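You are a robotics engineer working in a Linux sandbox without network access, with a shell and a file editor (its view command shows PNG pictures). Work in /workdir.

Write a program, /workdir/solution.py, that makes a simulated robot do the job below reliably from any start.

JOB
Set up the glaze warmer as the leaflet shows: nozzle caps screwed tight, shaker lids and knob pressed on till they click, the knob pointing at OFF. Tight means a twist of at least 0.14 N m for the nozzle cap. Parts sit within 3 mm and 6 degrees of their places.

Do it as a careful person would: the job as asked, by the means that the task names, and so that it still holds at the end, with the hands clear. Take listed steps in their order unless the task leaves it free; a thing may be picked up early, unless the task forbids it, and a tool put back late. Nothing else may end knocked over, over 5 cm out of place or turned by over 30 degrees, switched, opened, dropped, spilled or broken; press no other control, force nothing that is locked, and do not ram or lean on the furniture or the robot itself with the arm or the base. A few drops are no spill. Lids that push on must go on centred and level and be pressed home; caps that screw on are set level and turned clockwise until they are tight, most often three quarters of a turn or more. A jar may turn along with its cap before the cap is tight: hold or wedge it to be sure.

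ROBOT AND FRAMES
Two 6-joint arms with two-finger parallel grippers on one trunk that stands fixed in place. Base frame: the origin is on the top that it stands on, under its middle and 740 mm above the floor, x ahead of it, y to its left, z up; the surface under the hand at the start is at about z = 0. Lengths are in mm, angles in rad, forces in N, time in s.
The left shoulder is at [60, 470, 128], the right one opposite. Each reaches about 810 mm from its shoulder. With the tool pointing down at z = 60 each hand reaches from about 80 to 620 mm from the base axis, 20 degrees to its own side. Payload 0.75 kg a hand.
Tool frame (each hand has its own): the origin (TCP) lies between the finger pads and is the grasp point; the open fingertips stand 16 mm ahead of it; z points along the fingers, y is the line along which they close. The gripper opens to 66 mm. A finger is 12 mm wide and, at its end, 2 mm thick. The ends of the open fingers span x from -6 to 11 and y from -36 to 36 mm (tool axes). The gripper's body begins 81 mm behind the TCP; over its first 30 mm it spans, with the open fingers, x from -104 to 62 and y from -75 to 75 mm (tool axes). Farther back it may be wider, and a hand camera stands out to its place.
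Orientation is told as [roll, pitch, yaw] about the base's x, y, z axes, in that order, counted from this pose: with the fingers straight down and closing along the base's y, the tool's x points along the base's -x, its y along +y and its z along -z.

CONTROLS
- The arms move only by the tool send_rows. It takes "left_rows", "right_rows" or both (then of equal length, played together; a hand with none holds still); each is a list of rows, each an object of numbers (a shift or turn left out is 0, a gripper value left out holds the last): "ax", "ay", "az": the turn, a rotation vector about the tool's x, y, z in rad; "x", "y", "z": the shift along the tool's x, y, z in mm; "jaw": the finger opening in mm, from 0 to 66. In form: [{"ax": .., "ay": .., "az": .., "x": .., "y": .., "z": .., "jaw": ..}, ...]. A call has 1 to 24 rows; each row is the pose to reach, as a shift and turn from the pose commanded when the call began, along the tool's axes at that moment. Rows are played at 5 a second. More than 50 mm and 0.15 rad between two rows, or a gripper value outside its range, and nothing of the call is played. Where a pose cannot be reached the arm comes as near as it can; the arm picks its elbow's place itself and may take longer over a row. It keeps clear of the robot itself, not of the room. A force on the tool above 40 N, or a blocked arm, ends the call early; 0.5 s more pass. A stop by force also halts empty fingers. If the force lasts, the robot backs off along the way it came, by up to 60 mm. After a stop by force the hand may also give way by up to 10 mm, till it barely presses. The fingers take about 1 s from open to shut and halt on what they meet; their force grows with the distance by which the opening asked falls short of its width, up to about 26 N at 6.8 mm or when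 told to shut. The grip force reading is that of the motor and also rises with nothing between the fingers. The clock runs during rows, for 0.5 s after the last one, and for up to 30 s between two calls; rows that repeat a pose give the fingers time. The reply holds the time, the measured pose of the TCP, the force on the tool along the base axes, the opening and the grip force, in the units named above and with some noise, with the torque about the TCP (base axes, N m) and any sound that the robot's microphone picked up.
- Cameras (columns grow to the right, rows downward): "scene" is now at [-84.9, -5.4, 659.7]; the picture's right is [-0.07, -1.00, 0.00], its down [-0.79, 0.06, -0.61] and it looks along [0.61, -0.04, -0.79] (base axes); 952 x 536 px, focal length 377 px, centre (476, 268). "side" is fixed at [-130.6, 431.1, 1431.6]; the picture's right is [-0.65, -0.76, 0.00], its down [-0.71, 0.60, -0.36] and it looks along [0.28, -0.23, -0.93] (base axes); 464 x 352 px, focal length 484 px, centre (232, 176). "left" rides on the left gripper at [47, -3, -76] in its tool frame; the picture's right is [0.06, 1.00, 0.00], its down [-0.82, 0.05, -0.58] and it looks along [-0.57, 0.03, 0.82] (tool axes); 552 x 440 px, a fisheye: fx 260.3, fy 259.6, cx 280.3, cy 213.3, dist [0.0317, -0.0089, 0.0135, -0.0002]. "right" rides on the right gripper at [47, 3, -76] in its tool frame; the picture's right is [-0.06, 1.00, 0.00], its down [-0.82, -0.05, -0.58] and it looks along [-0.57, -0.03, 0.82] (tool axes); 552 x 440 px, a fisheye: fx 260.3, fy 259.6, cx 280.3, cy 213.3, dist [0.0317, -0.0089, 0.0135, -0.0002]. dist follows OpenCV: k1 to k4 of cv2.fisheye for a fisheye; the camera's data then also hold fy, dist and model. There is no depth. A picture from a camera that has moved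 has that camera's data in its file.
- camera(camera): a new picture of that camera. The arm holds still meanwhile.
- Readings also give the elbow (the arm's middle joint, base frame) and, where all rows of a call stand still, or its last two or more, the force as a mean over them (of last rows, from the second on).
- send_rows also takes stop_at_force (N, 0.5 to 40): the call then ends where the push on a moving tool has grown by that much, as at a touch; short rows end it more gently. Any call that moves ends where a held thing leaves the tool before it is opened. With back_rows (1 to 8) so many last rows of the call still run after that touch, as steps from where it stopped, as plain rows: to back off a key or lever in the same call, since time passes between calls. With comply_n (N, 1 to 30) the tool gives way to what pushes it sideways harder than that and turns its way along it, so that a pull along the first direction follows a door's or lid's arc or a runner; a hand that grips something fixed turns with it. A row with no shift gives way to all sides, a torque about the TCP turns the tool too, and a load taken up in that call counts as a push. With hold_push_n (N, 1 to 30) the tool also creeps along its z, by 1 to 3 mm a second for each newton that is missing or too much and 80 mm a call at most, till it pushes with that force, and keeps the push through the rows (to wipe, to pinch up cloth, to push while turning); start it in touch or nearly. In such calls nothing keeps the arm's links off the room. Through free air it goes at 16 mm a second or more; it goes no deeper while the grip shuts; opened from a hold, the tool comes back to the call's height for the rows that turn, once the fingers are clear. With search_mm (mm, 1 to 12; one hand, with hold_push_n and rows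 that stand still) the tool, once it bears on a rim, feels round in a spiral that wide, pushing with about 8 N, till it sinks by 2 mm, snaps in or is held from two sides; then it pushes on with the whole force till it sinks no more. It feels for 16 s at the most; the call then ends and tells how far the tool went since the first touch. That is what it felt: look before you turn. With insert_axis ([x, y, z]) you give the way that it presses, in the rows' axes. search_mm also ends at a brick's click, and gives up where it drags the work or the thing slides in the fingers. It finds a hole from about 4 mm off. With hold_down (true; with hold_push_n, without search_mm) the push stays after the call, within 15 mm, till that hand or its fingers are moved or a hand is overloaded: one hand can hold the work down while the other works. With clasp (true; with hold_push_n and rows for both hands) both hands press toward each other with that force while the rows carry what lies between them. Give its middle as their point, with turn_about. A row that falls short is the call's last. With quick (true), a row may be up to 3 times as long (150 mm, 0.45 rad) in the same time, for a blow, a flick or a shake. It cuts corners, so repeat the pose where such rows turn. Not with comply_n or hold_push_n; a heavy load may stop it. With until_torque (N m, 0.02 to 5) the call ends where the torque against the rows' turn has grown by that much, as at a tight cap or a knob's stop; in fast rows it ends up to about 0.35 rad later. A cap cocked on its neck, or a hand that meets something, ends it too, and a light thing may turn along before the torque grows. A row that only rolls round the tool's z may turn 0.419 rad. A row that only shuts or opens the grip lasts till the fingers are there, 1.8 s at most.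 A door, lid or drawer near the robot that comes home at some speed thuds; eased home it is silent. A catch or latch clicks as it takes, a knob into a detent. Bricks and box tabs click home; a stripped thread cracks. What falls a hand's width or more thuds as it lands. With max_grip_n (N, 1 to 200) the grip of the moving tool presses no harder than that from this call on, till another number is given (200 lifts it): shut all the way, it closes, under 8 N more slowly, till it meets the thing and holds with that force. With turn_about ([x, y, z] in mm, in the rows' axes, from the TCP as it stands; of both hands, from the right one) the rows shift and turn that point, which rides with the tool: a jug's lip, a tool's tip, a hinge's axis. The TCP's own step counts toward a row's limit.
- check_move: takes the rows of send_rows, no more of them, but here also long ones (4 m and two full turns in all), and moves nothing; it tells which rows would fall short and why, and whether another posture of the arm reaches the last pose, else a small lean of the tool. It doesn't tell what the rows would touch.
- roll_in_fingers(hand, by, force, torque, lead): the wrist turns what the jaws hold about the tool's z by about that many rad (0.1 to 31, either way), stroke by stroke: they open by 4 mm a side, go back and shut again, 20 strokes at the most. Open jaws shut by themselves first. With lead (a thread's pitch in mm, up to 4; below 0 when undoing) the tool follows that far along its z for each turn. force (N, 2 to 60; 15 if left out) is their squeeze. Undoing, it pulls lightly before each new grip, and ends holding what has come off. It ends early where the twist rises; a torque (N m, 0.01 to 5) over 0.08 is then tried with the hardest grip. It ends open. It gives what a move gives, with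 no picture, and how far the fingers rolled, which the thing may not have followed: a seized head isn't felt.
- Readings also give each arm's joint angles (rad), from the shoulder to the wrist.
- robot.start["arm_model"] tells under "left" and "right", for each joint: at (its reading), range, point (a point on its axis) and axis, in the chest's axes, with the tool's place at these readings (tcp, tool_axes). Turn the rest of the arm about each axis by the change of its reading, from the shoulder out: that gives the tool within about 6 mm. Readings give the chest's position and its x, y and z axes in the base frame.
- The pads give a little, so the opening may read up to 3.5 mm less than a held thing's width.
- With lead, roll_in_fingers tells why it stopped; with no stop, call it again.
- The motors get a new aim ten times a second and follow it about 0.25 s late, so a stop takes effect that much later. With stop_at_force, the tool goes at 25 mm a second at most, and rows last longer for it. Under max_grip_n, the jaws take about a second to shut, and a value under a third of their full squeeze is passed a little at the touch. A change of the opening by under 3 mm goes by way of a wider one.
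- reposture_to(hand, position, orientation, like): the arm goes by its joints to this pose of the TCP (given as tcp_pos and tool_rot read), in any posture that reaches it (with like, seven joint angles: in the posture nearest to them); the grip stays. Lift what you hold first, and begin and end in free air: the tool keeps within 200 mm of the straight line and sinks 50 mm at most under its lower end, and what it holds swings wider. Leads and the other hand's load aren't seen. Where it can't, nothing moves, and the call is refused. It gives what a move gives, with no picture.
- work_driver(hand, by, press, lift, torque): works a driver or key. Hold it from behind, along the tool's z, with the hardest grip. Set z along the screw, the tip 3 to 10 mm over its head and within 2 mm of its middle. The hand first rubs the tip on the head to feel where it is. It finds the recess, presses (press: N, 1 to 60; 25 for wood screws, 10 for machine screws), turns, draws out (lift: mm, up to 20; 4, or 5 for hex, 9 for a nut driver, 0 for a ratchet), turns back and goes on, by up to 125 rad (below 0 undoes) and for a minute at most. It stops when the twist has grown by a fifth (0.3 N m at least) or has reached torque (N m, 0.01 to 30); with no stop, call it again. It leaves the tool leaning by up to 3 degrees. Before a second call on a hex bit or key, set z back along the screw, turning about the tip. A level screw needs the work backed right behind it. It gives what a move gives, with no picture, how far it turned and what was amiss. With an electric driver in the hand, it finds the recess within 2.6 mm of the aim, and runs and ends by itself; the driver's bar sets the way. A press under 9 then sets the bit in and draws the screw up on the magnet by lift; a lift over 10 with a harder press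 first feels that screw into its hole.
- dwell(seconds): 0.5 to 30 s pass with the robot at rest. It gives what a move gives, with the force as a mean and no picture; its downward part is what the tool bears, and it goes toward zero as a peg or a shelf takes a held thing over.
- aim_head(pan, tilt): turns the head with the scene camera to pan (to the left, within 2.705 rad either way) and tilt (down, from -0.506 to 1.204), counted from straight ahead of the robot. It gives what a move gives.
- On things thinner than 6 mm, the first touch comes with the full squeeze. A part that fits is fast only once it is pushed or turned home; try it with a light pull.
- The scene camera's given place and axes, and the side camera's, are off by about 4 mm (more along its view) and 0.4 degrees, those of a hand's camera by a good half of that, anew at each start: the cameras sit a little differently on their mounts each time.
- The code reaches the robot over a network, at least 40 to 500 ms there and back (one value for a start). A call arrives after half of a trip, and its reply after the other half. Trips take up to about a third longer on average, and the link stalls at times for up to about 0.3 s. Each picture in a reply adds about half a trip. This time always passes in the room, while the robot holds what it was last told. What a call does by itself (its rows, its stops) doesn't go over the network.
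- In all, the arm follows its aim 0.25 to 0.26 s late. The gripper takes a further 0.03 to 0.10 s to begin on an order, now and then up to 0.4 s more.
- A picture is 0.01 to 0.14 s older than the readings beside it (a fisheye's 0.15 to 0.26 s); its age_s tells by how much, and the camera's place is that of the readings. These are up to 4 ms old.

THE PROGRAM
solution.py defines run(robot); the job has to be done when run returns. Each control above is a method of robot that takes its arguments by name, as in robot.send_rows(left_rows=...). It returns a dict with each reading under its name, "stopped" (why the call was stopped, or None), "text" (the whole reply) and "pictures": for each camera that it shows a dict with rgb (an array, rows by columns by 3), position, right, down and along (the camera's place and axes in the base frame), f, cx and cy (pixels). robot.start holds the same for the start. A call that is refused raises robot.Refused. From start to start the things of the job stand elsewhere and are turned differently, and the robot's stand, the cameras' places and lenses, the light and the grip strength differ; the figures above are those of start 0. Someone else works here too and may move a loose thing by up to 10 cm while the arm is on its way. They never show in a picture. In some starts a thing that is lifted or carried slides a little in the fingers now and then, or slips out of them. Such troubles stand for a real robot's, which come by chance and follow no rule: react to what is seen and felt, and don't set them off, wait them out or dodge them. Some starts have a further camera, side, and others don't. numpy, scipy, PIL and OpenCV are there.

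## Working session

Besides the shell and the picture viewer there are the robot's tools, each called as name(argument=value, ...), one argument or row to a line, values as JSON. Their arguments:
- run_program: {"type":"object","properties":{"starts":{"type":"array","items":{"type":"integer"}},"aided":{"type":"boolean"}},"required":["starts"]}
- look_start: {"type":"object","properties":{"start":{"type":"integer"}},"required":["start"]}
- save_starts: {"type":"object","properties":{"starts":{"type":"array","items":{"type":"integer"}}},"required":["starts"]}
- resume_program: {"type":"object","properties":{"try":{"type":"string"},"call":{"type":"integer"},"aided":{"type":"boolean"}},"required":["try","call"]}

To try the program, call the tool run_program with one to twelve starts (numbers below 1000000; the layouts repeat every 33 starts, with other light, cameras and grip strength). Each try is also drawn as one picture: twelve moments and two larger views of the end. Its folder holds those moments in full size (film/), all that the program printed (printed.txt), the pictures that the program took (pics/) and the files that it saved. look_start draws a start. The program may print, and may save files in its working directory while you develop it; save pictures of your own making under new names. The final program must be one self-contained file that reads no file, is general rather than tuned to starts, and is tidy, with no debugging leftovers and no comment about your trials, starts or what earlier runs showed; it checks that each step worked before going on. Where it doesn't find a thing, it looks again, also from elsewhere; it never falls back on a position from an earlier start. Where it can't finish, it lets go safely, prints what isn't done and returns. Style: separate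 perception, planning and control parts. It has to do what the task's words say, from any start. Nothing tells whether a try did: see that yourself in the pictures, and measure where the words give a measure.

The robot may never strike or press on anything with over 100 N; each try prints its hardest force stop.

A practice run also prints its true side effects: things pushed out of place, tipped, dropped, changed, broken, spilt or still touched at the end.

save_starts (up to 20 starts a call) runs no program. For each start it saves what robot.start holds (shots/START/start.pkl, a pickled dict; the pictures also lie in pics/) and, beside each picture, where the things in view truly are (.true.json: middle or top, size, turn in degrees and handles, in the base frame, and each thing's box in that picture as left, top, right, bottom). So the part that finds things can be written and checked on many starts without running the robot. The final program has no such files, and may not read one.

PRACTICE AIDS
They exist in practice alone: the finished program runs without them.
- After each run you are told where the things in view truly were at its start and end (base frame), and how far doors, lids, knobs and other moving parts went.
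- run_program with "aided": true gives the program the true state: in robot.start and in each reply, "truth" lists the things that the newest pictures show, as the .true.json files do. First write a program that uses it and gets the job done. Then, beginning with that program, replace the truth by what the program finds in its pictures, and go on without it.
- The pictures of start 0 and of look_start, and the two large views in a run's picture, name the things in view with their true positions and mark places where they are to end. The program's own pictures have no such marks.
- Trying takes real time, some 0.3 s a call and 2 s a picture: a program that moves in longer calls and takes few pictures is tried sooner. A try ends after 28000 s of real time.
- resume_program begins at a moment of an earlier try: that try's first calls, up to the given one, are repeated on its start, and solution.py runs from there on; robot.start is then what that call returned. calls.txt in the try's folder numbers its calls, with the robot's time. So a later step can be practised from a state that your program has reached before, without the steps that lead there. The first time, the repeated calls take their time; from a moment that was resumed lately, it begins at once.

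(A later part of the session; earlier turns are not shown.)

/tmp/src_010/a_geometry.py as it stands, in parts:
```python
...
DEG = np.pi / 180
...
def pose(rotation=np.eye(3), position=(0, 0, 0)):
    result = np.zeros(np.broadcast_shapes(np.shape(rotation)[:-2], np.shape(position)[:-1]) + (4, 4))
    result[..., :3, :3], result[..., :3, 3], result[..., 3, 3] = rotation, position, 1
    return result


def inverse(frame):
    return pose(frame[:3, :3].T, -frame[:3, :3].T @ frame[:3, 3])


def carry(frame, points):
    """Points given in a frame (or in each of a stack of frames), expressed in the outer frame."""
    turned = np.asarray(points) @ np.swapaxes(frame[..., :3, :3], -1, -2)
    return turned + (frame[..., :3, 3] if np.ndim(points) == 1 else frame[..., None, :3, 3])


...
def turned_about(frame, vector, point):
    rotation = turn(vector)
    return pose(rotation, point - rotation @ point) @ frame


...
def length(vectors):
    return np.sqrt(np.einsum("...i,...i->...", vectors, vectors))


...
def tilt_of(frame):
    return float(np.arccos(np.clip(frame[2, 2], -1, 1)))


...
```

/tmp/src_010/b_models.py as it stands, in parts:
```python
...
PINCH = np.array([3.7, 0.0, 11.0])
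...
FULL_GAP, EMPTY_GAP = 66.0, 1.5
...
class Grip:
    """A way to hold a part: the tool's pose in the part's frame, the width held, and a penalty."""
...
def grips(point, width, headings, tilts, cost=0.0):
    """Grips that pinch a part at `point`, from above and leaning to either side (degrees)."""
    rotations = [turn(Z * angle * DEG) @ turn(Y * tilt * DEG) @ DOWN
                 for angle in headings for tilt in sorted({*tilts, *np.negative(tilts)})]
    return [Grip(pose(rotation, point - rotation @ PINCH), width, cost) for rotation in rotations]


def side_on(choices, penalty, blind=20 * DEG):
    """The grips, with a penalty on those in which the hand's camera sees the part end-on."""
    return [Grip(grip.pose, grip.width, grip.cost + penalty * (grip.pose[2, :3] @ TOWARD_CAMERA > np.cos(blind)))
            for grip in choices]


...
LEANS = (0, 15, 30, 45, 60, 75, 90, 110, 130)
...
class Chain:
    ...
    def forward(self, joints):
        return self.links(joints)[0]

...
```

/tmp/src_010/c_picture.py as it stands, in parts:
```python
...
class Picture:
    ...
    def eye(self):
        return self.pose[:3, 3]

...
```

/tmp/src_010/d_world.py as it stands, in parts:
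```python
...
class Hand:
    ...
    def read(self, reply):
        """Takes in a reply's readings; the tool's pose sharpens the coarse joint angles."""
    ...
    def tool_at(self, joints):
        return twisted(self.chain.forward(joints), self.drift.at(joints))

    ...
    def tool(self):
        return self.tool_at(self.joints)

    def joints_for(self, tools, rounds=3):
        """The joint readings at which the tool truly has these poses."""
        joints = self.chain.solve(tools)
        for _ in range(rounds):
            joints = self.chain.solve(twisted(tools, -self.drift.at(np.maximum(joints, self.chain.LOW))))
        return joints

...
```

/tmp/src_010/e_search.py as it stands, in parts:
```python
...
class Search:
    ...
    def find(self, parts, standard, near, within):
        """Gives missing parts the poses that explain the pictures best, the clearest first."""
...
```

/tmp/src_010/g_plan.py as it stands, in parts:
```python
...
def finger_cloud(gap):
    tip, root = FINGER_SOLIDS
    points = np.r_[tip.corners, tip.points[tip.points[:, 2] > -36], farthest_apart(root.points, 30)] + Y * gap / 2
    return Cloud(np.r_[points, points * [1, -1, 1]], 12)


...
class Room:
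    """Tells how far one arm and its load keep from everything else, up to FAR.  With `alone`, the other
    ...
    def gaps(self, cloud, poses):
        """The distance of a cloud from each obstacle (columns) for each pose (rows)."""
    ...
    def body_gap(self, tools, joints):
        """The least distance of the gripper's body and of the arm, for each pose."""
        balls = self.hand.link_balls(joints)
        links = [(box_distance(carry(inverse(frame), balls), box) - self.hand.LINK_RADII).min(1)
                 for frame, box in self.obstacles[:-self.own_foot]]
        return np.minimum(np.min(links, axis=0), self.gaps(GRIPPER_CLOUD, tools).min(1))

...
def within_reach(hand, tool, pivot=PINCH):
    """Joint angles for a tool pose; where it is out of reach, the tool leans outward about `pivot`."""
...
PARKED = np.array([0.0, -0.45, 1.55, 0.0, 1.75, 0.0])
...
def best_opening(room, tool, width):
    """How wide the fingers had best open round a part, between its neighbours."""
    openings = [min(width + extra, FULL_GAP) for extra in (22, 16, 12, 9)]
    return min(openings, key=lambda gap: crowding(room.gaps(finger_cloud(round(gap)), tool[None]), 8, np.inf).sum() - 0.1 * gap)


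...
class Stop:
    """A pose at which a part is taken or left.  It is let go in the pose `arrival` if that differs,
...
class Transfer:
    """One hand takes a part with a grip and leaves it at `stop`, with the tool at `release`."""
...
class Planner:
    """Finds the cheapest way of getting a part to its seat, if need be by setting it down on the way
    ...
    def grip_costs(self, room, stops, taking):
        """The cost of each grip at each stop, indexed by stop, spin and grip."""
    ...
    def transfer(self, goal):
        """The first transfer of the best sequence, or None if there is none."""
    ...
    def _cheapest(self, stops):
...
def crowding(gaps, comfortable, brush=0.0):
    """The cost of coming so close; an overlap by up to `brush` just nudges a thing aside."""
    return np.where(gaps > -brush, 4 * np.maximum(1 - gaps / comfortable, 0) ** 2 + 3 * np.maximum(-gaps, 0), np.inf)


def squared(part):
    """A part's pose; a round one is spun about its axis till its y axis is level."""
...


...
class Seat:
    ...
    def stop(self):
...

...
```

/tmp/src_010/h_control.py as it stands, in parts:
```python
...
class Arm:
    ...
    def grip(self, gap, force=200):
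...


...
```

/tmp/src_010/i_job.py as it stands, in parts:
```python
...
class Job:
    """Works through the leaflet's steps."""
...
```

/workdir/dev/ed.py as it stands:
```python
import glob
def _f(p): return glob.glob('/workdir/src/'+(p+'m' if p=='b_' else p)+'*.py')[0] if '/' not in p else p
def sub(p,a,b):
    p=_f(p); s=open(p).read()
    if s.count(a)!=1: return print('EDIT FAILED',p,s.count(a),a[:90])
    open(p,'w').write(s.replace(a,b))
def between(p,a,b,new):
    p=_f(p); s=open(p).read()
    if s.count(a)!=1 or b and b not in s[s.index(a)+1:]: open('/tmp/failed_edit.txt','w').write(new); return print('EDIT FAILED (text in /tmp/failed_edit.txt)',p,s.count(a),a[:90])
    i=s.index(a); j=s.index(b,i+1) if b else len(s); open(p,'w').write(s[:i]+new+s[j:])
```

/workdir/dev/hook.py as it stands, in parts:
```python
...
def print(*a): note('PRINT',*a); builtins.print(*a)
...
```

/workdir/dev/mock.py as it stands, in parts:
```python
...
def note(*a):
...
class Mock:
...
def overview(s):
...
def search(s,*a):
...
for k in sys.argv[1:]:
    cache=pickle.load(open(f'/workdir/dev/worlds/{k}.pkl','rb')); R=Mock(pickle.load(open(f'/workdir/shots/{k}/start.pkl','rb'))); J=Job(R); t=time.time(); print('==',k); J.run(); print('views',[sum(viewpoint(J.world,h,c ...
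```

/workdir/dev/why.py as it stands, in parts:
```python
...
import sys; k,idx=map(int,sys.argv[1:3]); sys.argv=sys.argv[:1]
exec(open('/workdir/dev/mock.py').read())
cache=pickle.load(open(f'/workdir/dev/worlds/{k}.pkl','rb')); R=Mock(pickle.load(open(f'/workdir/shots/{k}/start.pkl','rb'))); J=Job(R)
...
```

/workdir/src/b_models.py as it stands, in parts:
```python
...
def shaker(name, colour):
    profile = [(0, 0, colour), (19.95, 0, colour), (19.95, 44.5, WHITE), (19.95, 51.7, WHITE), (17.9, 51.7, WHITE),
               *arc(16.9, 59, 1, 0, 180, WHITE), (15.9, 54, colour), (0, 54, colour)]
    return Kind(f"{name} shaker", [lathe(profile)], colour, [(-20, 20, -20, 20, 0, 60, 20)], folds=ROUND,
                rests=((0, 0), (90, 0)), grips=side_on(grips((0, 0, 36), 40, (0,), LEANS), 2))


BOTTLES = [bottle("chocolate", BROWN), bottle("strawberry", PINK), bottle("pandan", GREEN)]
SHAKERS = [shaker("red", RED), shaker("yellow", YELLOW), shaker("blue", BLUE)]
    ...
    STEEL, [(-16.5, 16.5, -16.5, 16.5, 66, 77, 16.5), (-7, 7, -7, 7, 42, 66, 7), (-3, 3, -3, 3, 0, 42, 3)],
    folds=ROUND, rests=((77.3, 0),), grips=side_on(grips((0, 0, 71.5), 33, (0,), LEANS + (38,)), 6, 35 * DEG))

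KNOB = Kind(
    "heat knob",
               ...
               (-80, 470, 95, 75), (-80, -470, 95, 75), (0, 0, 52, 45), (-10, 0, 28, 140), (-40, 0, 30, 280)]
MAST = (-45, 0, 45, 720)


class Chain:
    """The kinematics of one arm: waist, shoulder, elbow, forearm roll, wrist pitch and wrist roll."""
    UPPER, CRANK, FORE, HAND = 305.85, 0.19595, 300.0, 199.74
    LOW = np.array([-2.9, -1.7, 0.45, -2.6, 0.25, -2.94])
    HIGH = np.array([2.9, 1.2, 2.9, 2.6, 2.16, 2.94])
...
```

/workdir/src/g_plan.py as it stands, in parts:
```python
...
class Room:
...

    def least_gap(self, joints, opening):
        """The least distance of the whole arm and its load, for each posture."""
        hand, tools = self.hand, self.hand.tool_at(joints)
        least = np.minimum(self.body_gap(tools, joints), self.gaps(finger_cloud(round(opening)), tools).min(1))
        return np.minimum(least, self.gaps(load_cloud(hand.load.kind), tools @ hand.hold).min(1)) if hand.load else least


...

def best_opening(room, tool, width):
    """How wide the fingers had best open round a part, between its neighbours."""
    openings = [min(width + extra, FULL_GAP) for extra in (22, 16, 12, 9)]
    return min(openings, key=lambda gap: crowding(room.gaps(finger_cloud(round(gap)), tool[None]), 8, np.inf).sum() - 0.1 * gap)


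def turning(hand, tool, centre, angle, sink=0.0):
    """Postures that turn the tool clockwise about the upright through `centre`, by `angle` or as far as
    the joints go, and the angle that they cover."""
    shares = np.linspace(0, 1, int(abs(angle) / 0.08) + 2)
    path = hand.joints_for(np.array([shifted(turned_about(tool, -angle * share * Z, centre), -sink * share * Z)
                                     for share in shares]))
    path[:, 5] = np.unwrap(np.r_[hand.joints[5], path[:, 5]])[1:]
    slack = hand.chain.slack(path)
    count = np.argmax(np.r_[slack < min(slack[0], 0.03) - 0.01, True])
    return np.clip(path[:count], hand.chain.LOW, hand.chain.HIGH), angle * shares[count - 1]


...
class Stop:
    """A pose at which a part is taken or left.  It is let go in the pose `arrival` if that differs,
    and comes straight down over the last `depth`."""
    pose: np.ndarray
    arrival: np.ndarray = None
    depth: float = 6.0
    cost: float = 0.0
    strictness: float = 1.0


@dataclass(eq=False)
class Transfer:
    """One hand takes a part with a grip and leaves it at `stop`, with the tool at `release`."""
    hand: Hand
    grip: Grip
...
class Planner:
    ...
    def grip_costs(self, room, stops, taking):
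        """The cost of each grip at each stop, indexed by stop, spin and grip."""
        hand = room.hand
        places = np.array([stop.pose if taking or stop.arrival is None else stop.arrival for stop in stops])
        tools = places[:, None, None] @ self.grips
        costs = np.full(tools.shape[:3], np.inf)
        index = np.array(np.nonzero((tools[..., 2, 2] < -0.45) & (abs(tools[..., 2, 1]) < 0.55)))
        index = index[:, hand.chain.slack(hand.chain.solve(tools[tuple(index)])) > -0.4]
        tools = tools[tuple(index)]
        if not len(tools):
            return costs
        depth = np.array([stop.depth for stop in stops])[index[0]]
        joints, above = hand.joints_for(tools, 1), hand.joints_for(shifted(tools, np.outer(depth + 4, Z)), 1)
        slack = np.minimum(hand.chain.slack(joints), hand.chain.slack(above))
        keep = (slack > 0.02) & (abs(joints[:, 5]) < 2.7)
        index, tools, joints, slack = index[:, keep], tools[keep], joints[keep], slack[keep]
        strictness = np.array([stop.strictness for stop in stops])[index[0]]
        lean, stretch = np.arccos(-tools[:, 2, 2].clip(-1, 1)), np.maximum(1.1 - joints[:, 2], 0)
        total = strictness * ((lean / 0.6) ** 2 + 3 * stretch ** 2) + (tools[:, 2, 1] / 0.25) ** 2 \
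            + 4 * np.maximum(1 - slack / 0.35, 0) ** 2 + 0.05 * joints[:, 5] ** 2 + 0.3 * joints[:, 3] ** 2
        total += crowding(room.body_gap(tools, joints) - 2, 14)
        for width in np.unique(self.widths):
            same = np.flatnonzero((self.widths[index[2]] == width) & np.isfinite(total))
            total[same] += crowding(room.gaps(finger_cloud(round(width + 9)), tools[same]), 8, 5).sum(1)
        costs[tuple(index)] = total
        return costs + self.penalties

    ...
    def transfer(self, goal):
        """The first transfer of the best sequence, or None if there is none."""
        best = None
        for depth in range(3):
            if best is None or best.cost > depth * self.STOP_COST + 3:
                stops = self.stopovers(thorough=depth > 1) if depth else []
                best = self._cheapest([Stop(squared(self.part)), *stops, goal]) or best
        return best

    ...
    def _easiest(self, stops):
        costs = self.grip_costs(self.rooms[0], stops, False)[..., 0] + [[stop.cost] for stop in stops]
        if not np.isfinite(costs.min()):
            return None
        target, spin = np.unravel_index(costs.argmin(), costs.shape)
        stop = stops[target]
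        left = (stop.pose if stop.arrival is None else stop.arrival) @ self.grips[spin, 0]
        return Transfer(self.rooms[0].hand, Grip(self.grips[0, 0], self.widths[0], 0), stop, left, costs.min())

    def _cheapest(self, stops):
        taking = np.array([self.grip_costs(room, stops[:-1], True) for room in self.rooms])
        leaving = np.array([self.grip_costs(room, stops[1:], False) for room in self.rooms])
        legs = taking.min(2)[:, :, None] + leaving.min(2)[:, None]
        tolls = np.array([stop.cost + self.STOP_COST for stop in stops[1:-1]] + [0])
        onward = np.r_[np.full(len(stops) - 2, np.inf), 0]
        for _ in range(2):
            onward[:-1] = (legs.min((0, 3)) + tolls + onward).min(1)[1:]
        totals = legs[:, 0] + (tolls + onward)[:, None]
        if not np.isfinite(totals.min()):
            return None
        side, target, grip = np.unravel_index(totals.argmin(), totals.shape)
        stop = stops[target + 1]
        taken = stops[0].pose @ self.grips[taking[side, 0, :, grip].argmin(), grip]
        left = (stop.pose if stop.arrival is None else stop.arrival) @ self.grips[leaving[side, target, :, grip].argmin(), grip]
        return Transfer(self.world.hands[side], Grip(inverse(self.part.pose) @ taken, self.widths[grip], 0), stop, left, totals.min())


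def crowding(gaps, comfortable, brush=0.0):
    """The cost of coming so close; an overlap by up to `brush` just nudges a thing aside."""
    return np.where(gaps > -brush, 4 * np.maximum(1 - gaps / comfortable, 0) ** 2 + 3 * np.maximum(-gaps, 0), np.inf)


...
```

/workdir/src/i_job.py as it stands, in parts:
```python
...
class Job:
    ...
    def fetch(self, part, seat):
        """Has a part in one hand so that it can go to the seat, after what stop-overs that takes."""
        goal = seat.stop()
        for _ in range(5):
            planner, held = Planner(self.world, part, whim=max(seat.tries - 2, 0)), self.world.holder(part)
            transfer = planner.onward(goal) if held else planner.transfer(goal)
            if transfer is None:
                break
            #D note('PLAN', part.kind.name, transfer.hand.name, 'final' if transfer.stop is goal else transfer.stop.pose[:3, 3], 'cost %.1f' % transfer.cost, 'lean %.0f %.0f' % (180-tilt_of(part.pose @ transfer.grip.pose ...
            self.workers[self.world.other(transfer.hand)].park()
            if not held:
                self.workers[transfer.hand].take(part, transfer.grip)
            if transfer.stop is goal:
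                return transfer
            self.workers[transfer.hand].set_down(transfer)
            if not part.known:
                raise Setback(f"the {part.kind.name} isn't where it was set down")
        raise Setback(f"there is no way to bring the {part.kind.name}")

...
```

```bash
cd /workdir && cat > /tmp/e3.py <<'EOF'
import sys; sys.path.insert(0,'dev')
from ed import *
sub('b_','''MAST = (-45, 0, 45, 720)
''','''MAST = (-45, 0, 45, 720)
# Balls (x, y, z and radius, each also mirrored in y) by which the robot keeps a gripper off its own arm's
# foot: on a finger, with y counted from its pad, on the gripper's body, and round the waist's axis.
FINGER_BALLS = np.array([(3, 1, 1, 9), (-21, 20, -36, 3), (19, 19, -43, 6), (1, 2, -31, 17)])
BODY_BALLS = np.array([(-2, 51, -88, 27), (-49, 14, -101, 20), (50, 0, -80, 12)])
FOOT_BALLS = np.array([(-12, 60, 64, 54), (63, 29, 61, 51), (48, 46, 59, 53), (-33, 46, 56, 64)])
''')
sub('g_','''    def least_gap(self, joints, opening):
        """The least distance of the whole arm and its load, for each posture."""
        hand, tools = self.hand, self.hand.tool_at(joints)
        least = np.minimum(self.body_gap(tools, joints), self.gaps(finger_cloud(round(opening)), tools).min(1))
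''','''    def foot_gap(self, joints, opening):
        """How far the gripper is from being kept off the arm's own foot, in each posture and on its way up."""
        chain = self.hand.chain
        balls, foot = (np.r_[half, half * [1, -1, 1, 1]]
                       for half in (np.r_[FINGER_BALLS + [0, opening / 2, 0, 0], BODY_BALLS], FOOT_BALLS))
        apart = (carry(chain.forward(joints), balls[:, :3]) - chain.shoulder * [1, 1, 0])[..., None, :] - foot[:, :3]
        return (length(np.maximum(apart, [-np.inf, -np.inf, 0])) - balls[:, 3:] - foot[:, 3]).min((-1, -2))

    def least_gap(self, joints, opening):
        """The least distance of the whole arm and its load, for each posture."""
        hand, tools = self.hand, self.hand.tool_at(joints)
        least = np.min([self.body_gap(tools, joints), self.foot_gap(joints, opening),
                        self.gaps(finger_cloud(round(opening)), tools).min(1)], axis=0)
''')
sub('g_','''            total[same] += crowding(room.gaps(finger_cloud(round(width + 9)), tools[same]), 8, 5).sum(1)
''','''            total[same] += crowding(room.gaps(finger_cloud(round(width + 9)), tools[same]), 8, 5).sum(1) \\
                + 3 * crowding(room.foot_gap(joints[same], width + 9), 16, 3)
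''')
between('g_','def best_opening','def turning','''def best_opening(room, tool, width):
    """How wide the fingers had best open round a part, between its neighbours."""
    joints = within_reach(room.hand, tool)

    def cost(gap):
        return crowding(room.gaps(finger_cloud(round(gap)), tool[None]), 8, np.inf).sum() \\
            + 3 * crowding(room.foot_gap(joints, gap), 16, np.inf) - 0.1 * gap

    return min((min(width + extra, FULL_GAP) for extra in (22, 16, 12, 9, 7)), key=cost)


''')
EOF
python3 /tmp/e3.py; cat > dev/plans.py <<'EOF'
"""first transfer for each seat in each cached world: python3 dev/plans.py layouts.."""
import sys; ks=sys.argv[1:]; sys.argv=sys.argv[:1]
exec(open('/workdir/dev/mock.py').read())
for k in ks:
    cache=pickle.load(open(f'/workdir/dev/worlds/{k}.pkl','rb')); R=Mock(pickle.load(open(f'/workdir/shots/{k}/start.pkl','rb'))); J=Job(R); W=J.world
    for h in W.hands: h.joints=PARKED
    J.eyes.overview(); J.eyes.search()
    for s in J.seats:
        p=J.find(s.kind); r=min(length((p.centre-h.chain.shoulder)[:2]) for h in W.hands)
        if length(p.centre)>60:
            t=Planner(W,p).transfer(g:=s.stop())
            if t is None: print(k,s.label,'NONE',p.centre,'r %.0f'%r,flush=True)
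            elif r<172 or t.cost>13:
                T=p.pose@t.grip.pose; print(k,s.label,'r %.0f'%r,'cost %.1f'%t.cost,'final' if t.stop is g else 'via','foot %.0f'%Room(W,t.hand).foot_gap(t.hand.joints_for(T),t.grip.width+9),'lean %.0f ytilt %.0f'%(180-tilt_of(T)/DEG,np.arcsin(T[2,1])/DEG),flush=True)
        p.pose=s.pose; p.seated=True
EOF
export OMP_NUM_THREADS=1; ls dev/worlds | tr '\n' ' '; python3 dev/plans.py 0 1 2 3 5 6 7 9 10 11 12 13 14 > /tmp/p1.txt & python3 dev/plans.py 15 16 17 18 19 22 23 25 26 27 28 29 31 > /tmp/p2.txt; wait; cat /tmp/p1.txt /tmp/p2.txt
```

```text
0.pkl 1.pkl 10.pkl 11.pkl 12.pkl 13.pkl 14.pkl 15.pkl 16.pkl 17.pkl 18.pkl 19.pkl 2.pkl 22.pkl 23.pkl 25.pkl 26.pkl 27.pkl 28.pkl 29.pkl 3.pkl 31.pkl 5.pkl 6.pkl 7.pkl 9.pkl 0 blue shaker r 143 cost 3.2 final foot 19 lean 15 ytilt -0
1 strawberry bottle r 143 cost 5.6 final foot 23 lean 11 ytilt -11
1 blue shaker r 166 cost 0.7 final foot 22 lean 0 ytilt -0
2 strawberry bottle r 169 cost 0.8 final foot 42 lean 0 ytilt -0
3 chocolate bottle NONE [148.7 340.2  21.0] r 157
3 strawberry bottle r 222 cost 15.2 via foot 38 lean 0 ytilt 0
5 blue shaker r 166 cost 16.1 via foot 11 lean 20 ytilt -0
6 strawberry bottle r 151 cost 18.6 via foot 15 lean 40 ytilt -0
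7 strawberry bottle r 235 cost 18.7 via foot 111 lean 15 ytilt -0
7 blue shaker r 156 cost 16.0 via foot 13 lean 15 ytilt -15
9 yellow shaker r 170 cost 15.7 via foot 17 lean 15 ytilt -15
9 blue shaker r 146 cost 2.8 final foot 11 lean 0 ytilt -0
10 yellow shaker r 138 cost 3.2 final foot 22 lean 15 ytilt -0
10 blue shaker r 141 cost 2.4 final foot 17 lean 0 ytilt -0
10 lid of the blue shaker r 168 cost 4.1 final foot 15 lean 15 ytilt -0
11 thermometer r 150 cost 25.3 via foot 0 lean 33 ytilt 0
11 chocolate bottle r 170 cost 1.3 final foot 32 lean 15 ytilt -0
11 yellow shaker NONE [ 115.8 -351.3   20.0] r 131
12 chocolate bottle r 142 cost 0.1 final foot 22 lean 0 ytilt 0
12 strawberry bottle r 142 cost 0.8 final foot 26 lean 0 ytilt 0
12 pandan bottle r 212 cost 18.3 via foot 10 lean 20 ytilt 0
13 blue shaker r 153 cost 16.9 via foot 11 lean 15 ytilt -15
14 yellow shaker r 151 cost 1.0 final foot 17 lean 0 ytilt 0
15 strawberry bottle r 147 cost 7.6 final foot 27 lean 30 ytilt 0
15 blue shaker r 140 cost 2.8 final foot 15 lean 0 ytilt 0
16 strawberry bottle r 154 cost 23.7 via foot 12 lean 0 ytilt 0
17 chocolate bottle r 136 cost 3.0 final foot 23 lean 15 ytilt -0
17 cap of the pandan bottle r 419 cost 13.5 via foot 272 lean 42 ytilt -0
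17 blue shaker r 162 cost 0.7 final foot 29 lean 0 ytilt 0
18 chocolate bottle r 176 cost 15.1 via foot 18 lean 20 ytilt -0
18 strawberry bottle r 172 cost 21.7 via foot 6 lean 0 ytilt 0
19 blue shaker r 128 cost 9.5 final foot 5 lean 15 ytilt -0
22 chocolate bottle r 422 cost 14.0 via foot 270 lean 0 ytilt -0
23 chocolate bottle r 321 cost 22.7 via foot 84 lean 20 ytilt 0
25 yellow shaker r 184 cost 14.7 via foot 14 lean 0 ytilt 0
26 thermometer r 162 cost 19.2 via foot 5 lean 26 ytilt 15
26 strawberry bottle r 139 cost 4.4 final foot 15 lean 15 ytilt -0
26 blue shaker r 158 cost 15.7 via foot 16 lean 15 ytilt -15
27 strawberry bottle NONE [ 72.3 327.4  20.9] r 143
28 heat knob r 596 cost 48.5 via foot 391 lean 45 ytilt 29
29 thermometer r 171 cost 13.6 via foot 7 lean 33 ytilt 0
29 strawberry bottle r 161 cost 10.5 via foot 16 lean 45 ytilt 0
31 pandan bottle r 597 cost 37.8 via foot 334 lean 40 ytilt 0
```

```bash
cd /workdir && cat > /tmp/e4.py <<'EOF'
import sys; sys.path.insert(0,'dev')
from ed import *
sub('g_','(22, 16, 12, 9, 7)','(22, 16, 12, 9)')
sub('g_','''    and comes straight down over the last `depth`."""''','''    and comes straight down over the last `depth`.  Fingers that come at it with a `cant` tip it
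    square to their pads as they shut."""''')
sub('g_','''    strictness: float = 1.0
''','''    strictness: float = 1.0
    cant: float = 0.0

    def tools(self, grip_poses, taking):
        canted = turned_about(np.eye(4), self.cant * X, PINCH)
        return (self.pose if taking or self.arrival is None else self.arrival) @ grip_poses @ canted
''')
sub('g_','''        places = np.array([stop.pose if taking or stop.arrival is None else stop.arrival for stop in stops])
        tools = places[:, None, None] @ self.grips
''','''        tools = np.array([stop.tools(self.grips, taking) for stop in stops])
''')
sub('g_','''            total[same] += crowding(room.gaps(finger_cloud(round(width + 9)), tools[same]), 8, 5).sum(1) \\
                + 3 * crowding(room.foot_gap(joints[same], width + 9), 16, 3)
''','''            opening = round(min(width + 9, FULL_GAP))
            total[same] += crowding(room.gaps(finger_cloud(opening), tools[same]), 8, 5).sum(1) \\
                + 3 * crowding(room.foot_gap(joints[same], opening), 16, 3)
''')
sub('g_','''        best = None
        for depth in range(3):''','''        best, starts = None, [Stop(squared(self.part), cost=60 * cant ** 2, cant=cant) for cant in (0, 0.25, -0.25, 0.42, -0.42)]
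        for depth in range(3):''')
sub('g_','''self._cheapest([Stop(squared(self.part)), *stops, goal]) or best''','''self._cheapest(starts, stops, goal) or best''')
sub('g_','''        stop = stops[target]
        left = (stop.pose if stop.arrival is None else stop.arrival) @ self.grips[spin, 0]
        return Transfer(self.rooms[0].hand, Grip(self.grips[0, 0], self.widths[0], 0), stop, left, costs.min())
''','''        left = stops[target].tools(self.grips[spin, 0], False)
        return Transfer(self.rooms[0].hand, Grip(self.grips[0, 0], self.widths[0], 0), stops[target], left, costs.min())
''')
between('g_','    def _cheapest','def crowding','''    def _cheapest(self, starts, stopovers, goal):
        ends, count = [*stopovers, goal], len(starts)
        taking = np.array([self.grip_costs(room, starts + stopovers, True) for room in self.rooms])
        leaving = np.array([self.grip_costs(room, ends, False) for room in self.rooms])
        legs = taking.min(2)[:, :, None] + leaving.min(2)[:, None]
        tolls = np.array([stop.cost + self.STOP_COST for stop in stopovers] + [0])
        onward = np.r_[np.full(len(stopovers), np.inf), 0]
        for _ in range(2):
            onward[:-1] = (legs[:, count:].min((0, 3)) + tolls + onward).min(1)
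        totals = legs[:, :count] + (tolls + onward + [[start.cost] for start in starts])[..., None]
        if not np.isfinite(totals.min()):
            return None
        side, start, end, grip = np.unravel_index(totals.argmin(), totals.shape)
        taken = starts[start].tools(self.grips[taking[side, start, :, grip].argmin(), grip], True)
        left = ends[end].tools(self.grips[leaving[side, end, :, grip].argmin(), grip], False)
        #D if start: note(' cant', self.kind.name, starts[start].cant)
        return Transfer(self.world.hands[side], Grip(inverse(self.part.pose) @ taken, self.widths[grip], 0), ends[end], left, totals.min())


''')
sub('b_','''LEANS + (38,)), 6, 35 * DEG))
''','''LEANS + (38,)), 6, 35 * DEG)
    + grips((0, 0, 52), 14, (0,), LEANS[3:], 12) + grips((0, 0, 34), 5, (0,), LEANS[4:], 18))
''')
sub('b_','''grips=side_on(grips((0, 0, 36), 40, (0,), LEANS), 2))
''','''grips=side_on(grips((0, 0, 36), 40, (0,), LEANS), 2)
                + [Grip(turned_about(grips((0, 0, 30), 60, (0,), (0,))[0].pose, np.pi / 2 * X, 30 * Z) @ flip, 60, 16)
                   for flip in (np.eye(4), turned_about(np.eye(4), np.pi * Z, PINCH))])
''')
sub('/workdir/dev/plans.py',"'foot %.0f'%Room(W,t.hand).foot_gap(t.hand.joints_for(T),t.grip.width+9)","'w %.0f foot %.0f'%(t.grip.width,Room(W,t.hand).foot_gap(t.hand.joints_for(T),min(t.grip.width+9,66)))")
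EOF
python3 /tmp/e4.py; export OMP_NUM_THREADS=1; python3 dev/plans.py 3 6 11 16 18 19 > /tmp/p1.txt & python3 dev/plans.py 23 26 27 28 29 31 > /tmp/p2.txt; wait; cat /tmp/p1.txt /tmp/p2.txt; cat dev/state.py dev/view.py dev/det.py
```

```text
3 chocolate bottle r 157 cost 15.1 via w 42 foot 11 lean 33 ytilt 12
3 strawberry bottle r 222 cost 15.2 via w 42 foot 38 lean 0 ytilt 0
6 strawberry bottle r 151 cost 18.6 via w 42 foot 15 lean 40 ytilt -0
11 thermometer r 150 cost 22.7 via w 14 foot 19 lean 33 ytilt 0
11 chocolate bottle r 170 cost 1.3 final w 42 foot 32 lean 15 ytilt -0
11 yellow shaker r 131 cost 37.0 via w 60 foot 12 lean 33 ytilt 12
16 strawberry bottle r 154 cost 22.6 via w 42 foot 24 lean 24 ytilt -13
18 chocolate bottle r 176 cost 15.1 via w 42 foot 18 lean 20 ytilt -0
18 strawberry bottle r 172 cost 21.5 via w 42 foot 23 lean 14 ytilt -14
19 blue shaker r 128 cost 9.5 final w 40 foot 5 lean 15 ytilt -0
23 chocolate bottle r 321 cost 15.9 via w 42 foot 177 lean 33 ytilt 12
26 thermometer r 162 cost 19.2 via w 33 foot 5 lean 26 ytilt 15
26 strawberry bottle r 139 cost 4.4 final w 42 foot 15 lean 15 ytilt -0
26 blue shaker r 158 cost 15.7 via w 40 foot 16 lean 15 ytilt -15
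27 strawberry bottle r 143 cost 26.9 via w 42 foot 1 lean 47 ytilt -10
28 heat knob r 596 cost 43.6 via w 34 foot 405 lean 38 ytilt 20
29 thermometer r 171 cost 13.6 via w 33 foot 7 lean 33 ytilt 0
29 strawberry bottle r 161 cost 10.5 via w 42 foot 16 lean 45 ytilt 0
31 pandan bottle r 597 cost 24.3 via w 42 foot 374 lean 24 ytilt -13
"""world as it was after a look"""
from view import *
UN=np.r_[DEG,DEG,DEG,1,1,1]
def world_at(run,n):
    d,log,sn,files=load_run(run); p,s,parts,w=snap(run,n); W=World(log[0][2]); W.parts=parts; W.warmer=w; W.leaflet=Thing(LEAFLET,s['leaflet'])
    for t,q in zip(parts,s['parts']): t.doubt=q[3]
    m=[r for _,_,r in log[:n] if 'left_tcp_pos' in r][-1]
    for h in W.hands: h.read(m)
    h=W.hands[s['cam']=='right']; h.mount=s['mount']; h.hold=s['hold']; h.seized=s['seized']; h.load=None if s['load'] is None else parts[s['load']]
    h.drift.learn(h.joints,(np.zeros(6),spread(3*DEG,10)),(twist_between(h.chain.forward(h.joints),p.pose@inverse(h.mount)),spread(.1*DEG,.2)))
    return W,h,p
"""python3 dev/view.py run call[,call..] [crop x0,y0,x1,y1] [scale] [raw]"""
import sys; sys.path.insert(0,'/workdir/dev')
from lib import *
import functools
@functools.cache
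def load_run(run):
    d,=glob.glob(f'/workdir/runs/{run.split("_")[0]}_start{run.split("_")[1]}'); log,sn=pickle.load(open(d+'/log.pkl','rb'))
    files=sorted(f for f in glob.glob(d+'/pics/*.png') if '/000_' not in f)
    return d,log,{s['n']:s for s in sn},files
def snap(run,n):
    d,log,sn,files=load_run(run); s=sn[n]; data=dict(log[n][2]['pictures'][s['cam']]); data['rgb']=cv2.imread(files[s['npic']-1])[...,::-1].copy()
    p=Picture(data); p.pose=s['pose']; p.doubt=s['doubt']
    kinds=(INSERT, PLATE, *BOTTLES, *SHAKERS, KNOB, THERMOMETER, *[CAP, LID] * 3)
    parts=[Thing(k,q[0]) for k,q in zip(kinds,s['parts'])]
    for t,q in zip(parts,s['parts']): t.known,t.seated=q[1:3]
    return p,s,parts,Thing(WARMER,s['warmer'])
if __name__=='__main__':
    a=sys.argv; crop=[int(x) for x in a[3].split(',')] if len(a)>3 and a[3]!='-' else [0,0,552,440]; sc=float(a[4]) if len(a)>4 else 1; mode=a[5] if len(a)>5 else 'd'
    ims=[]
    for n in a[2].split(','):
        run=a[1]
        if ':' in n: run,n=n.split(':')
        p,s,parts,w=snap(run,int(n))
        for m in mode:
            im=draw(p,[w]+[t for t in parts if t.known] if m=='d' else [],sc); im=im[int(crop[1]*sc):int(crop[3]*sc),int(crop[0]*sc):int(crop[2]*sc)].copy(); cv2.putText(im,n,(4,16),0,.55,(0,255,255),2); ims.append(im)
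    k=max(1,min(len(ims),1700//ims[0].shape[1])); ims+=[ims[0]*0]*(-len(ims)%k)
    cv2.imwrite('/workdir/v/a.png',np.vstack([np.hstack(ims[i:i+k]) for i in range(0,len(ims),k)]))
exec(open('/workdir/dev/lib.py').read())
class Fake:
    def camera(s,camera): return s.r
osg=Search.sightings
def sg(s,kind,*a):
    r=osg(s,kind,*a); o=''
    for x in r:
        v=versus(Thing(kind,OFF@x.thing.pose),tr); e=abs(v[0]).max() if v else 99
        o+=' | %s %d %.1f %.2f'%('OK' if e<4 else '~%d'%e if length(v[0][:3])<25 else 'x',x.score,x.suits,x.support)
    if os.environ.get('V') or any(x.support>.45 and abs((versus(Thing(kind,OFF@x.thing.pose),tr) or [np.ones(1)*99])[0][:3]).max()>25 for x in r if kind is not CAP): print('  ',kind.name[:8],o)
    return r
Search.sightings=sg; import os
for run in sys.argv[1:]:
    log=pickle.load(open(f'runs/004_start{run}/log.pkl','rb')); tr={}
    for n,k,r in log:
        for t in r.get('truth',[]): tr[t['name'],tuple(np.round(np.array(t['centre'])/30))]=t
    tr=list(tr.values()); W=World(log[0][2]); R=Fake(); E=Eyes(lambda n,**k:R.camera(**k),W); pics=[]; t0=time.time()
    items=[]
    for n,k,r in log[1:12]:
        if n=='camera': items.append((k['camera'],last,r))
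        else: last=r
    for i,(c,last,r) in enumerate(items[:1]+items[:0:-1]):
        for h in W.hands: h.read(last)
        R.r=r
        pics.append(E.overview() if c=='scene' else E.look(W.hands[c=='right']))
    pl=[t for t in tr if t['name']=='well plate'][0]['centre']; OFF=pose(np.eye(3),(pl[0]-45,pl[1]-285,0))@inverse(W.warmer.pose)
    t1=time.time(); S=E.search(pics,W.parts)
    print(run,W.warmer.pose[:2,3],'%.2f'%(heading(W.warmer.pose[:3,0])/DEG),np.array([Contour(p,W.warmer,W.scenery()).support() for p in pics]),'t %.1f %.1f'%(t1-t0,time.time()-t1))
    o=''
    for p in W.parts:
        if not p.known: print('   MISSING',p.kind.name); continue
        v=versus(Thing(p.kind,OFF@p.pose),tr); p.known=False; bodies=W.scenery()+[Body([TABLE_TOP],W.warmer.pose)]; p.known=True; s=S.rate(p); o+=' %.2f'%s.support
        if v is None or abs(v[0]).max()>3.5: print('   ',p.kind.name,v and v[0],v and v[1]['tilt'],'%.2f'%s.support)
    print('  ',o)
    mont([draw(p,[W.warmer,W.leaflet]+W.standing(),1)[:440,(200 if p.lens is None else 0):][:,:552] for p in pics],3,f'v/d{run}.png')
    ims=[]
    for t in tr:
        if t['name'] in('dial thermometer',) or (t['name'] in('heat knob','shaker lid') and not any(p.known and p.kind is NAMES[t['name']] and abs(versus(Thing(p.kind,OFF@p.pose),[t])[0]).max()<6 for p in W.parts)):
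            c=carry(inverse(OFF),t['centre'])
            for p in pics:
                u=p.project(c)
                if p.shows(u): s=90/(48*p.scale_at(c)); ims.append(cv2.warpAffine(draw(p,W.standing(),3),np.float32([[s/3,0,90-s*u[0]],[0,s/3,90-s*u[1]]]),(180,180)))
    cv2.imwrite(f'v/c{run}.png',mont(ims[:9],9,labels=[run]*9))
```

```bash
cd /workdir; wc -l src/*.py; ls runs | tail -20
```

```text
   296 src/a_geometry.py
    54 src/b_colours.py
   244 src/b_models.py
   279 src/c_picture.py
   196 src/d_world.py
   345 src/e_search.py
   244 src/f_eyes.py
   479 src/g_plan.py
   154 src/h_control.py
   446 src/i_job.py
  2737 total
009_start8
010_start15
010_start16
010_start2
010_start23
010_start27
010_start3
010_start5
010_start9
011_start0
011_start4
011_start6
012_start10
012_start11
012_start14
012_start17
012_start18
012_start25
012_start26
012_start29
```

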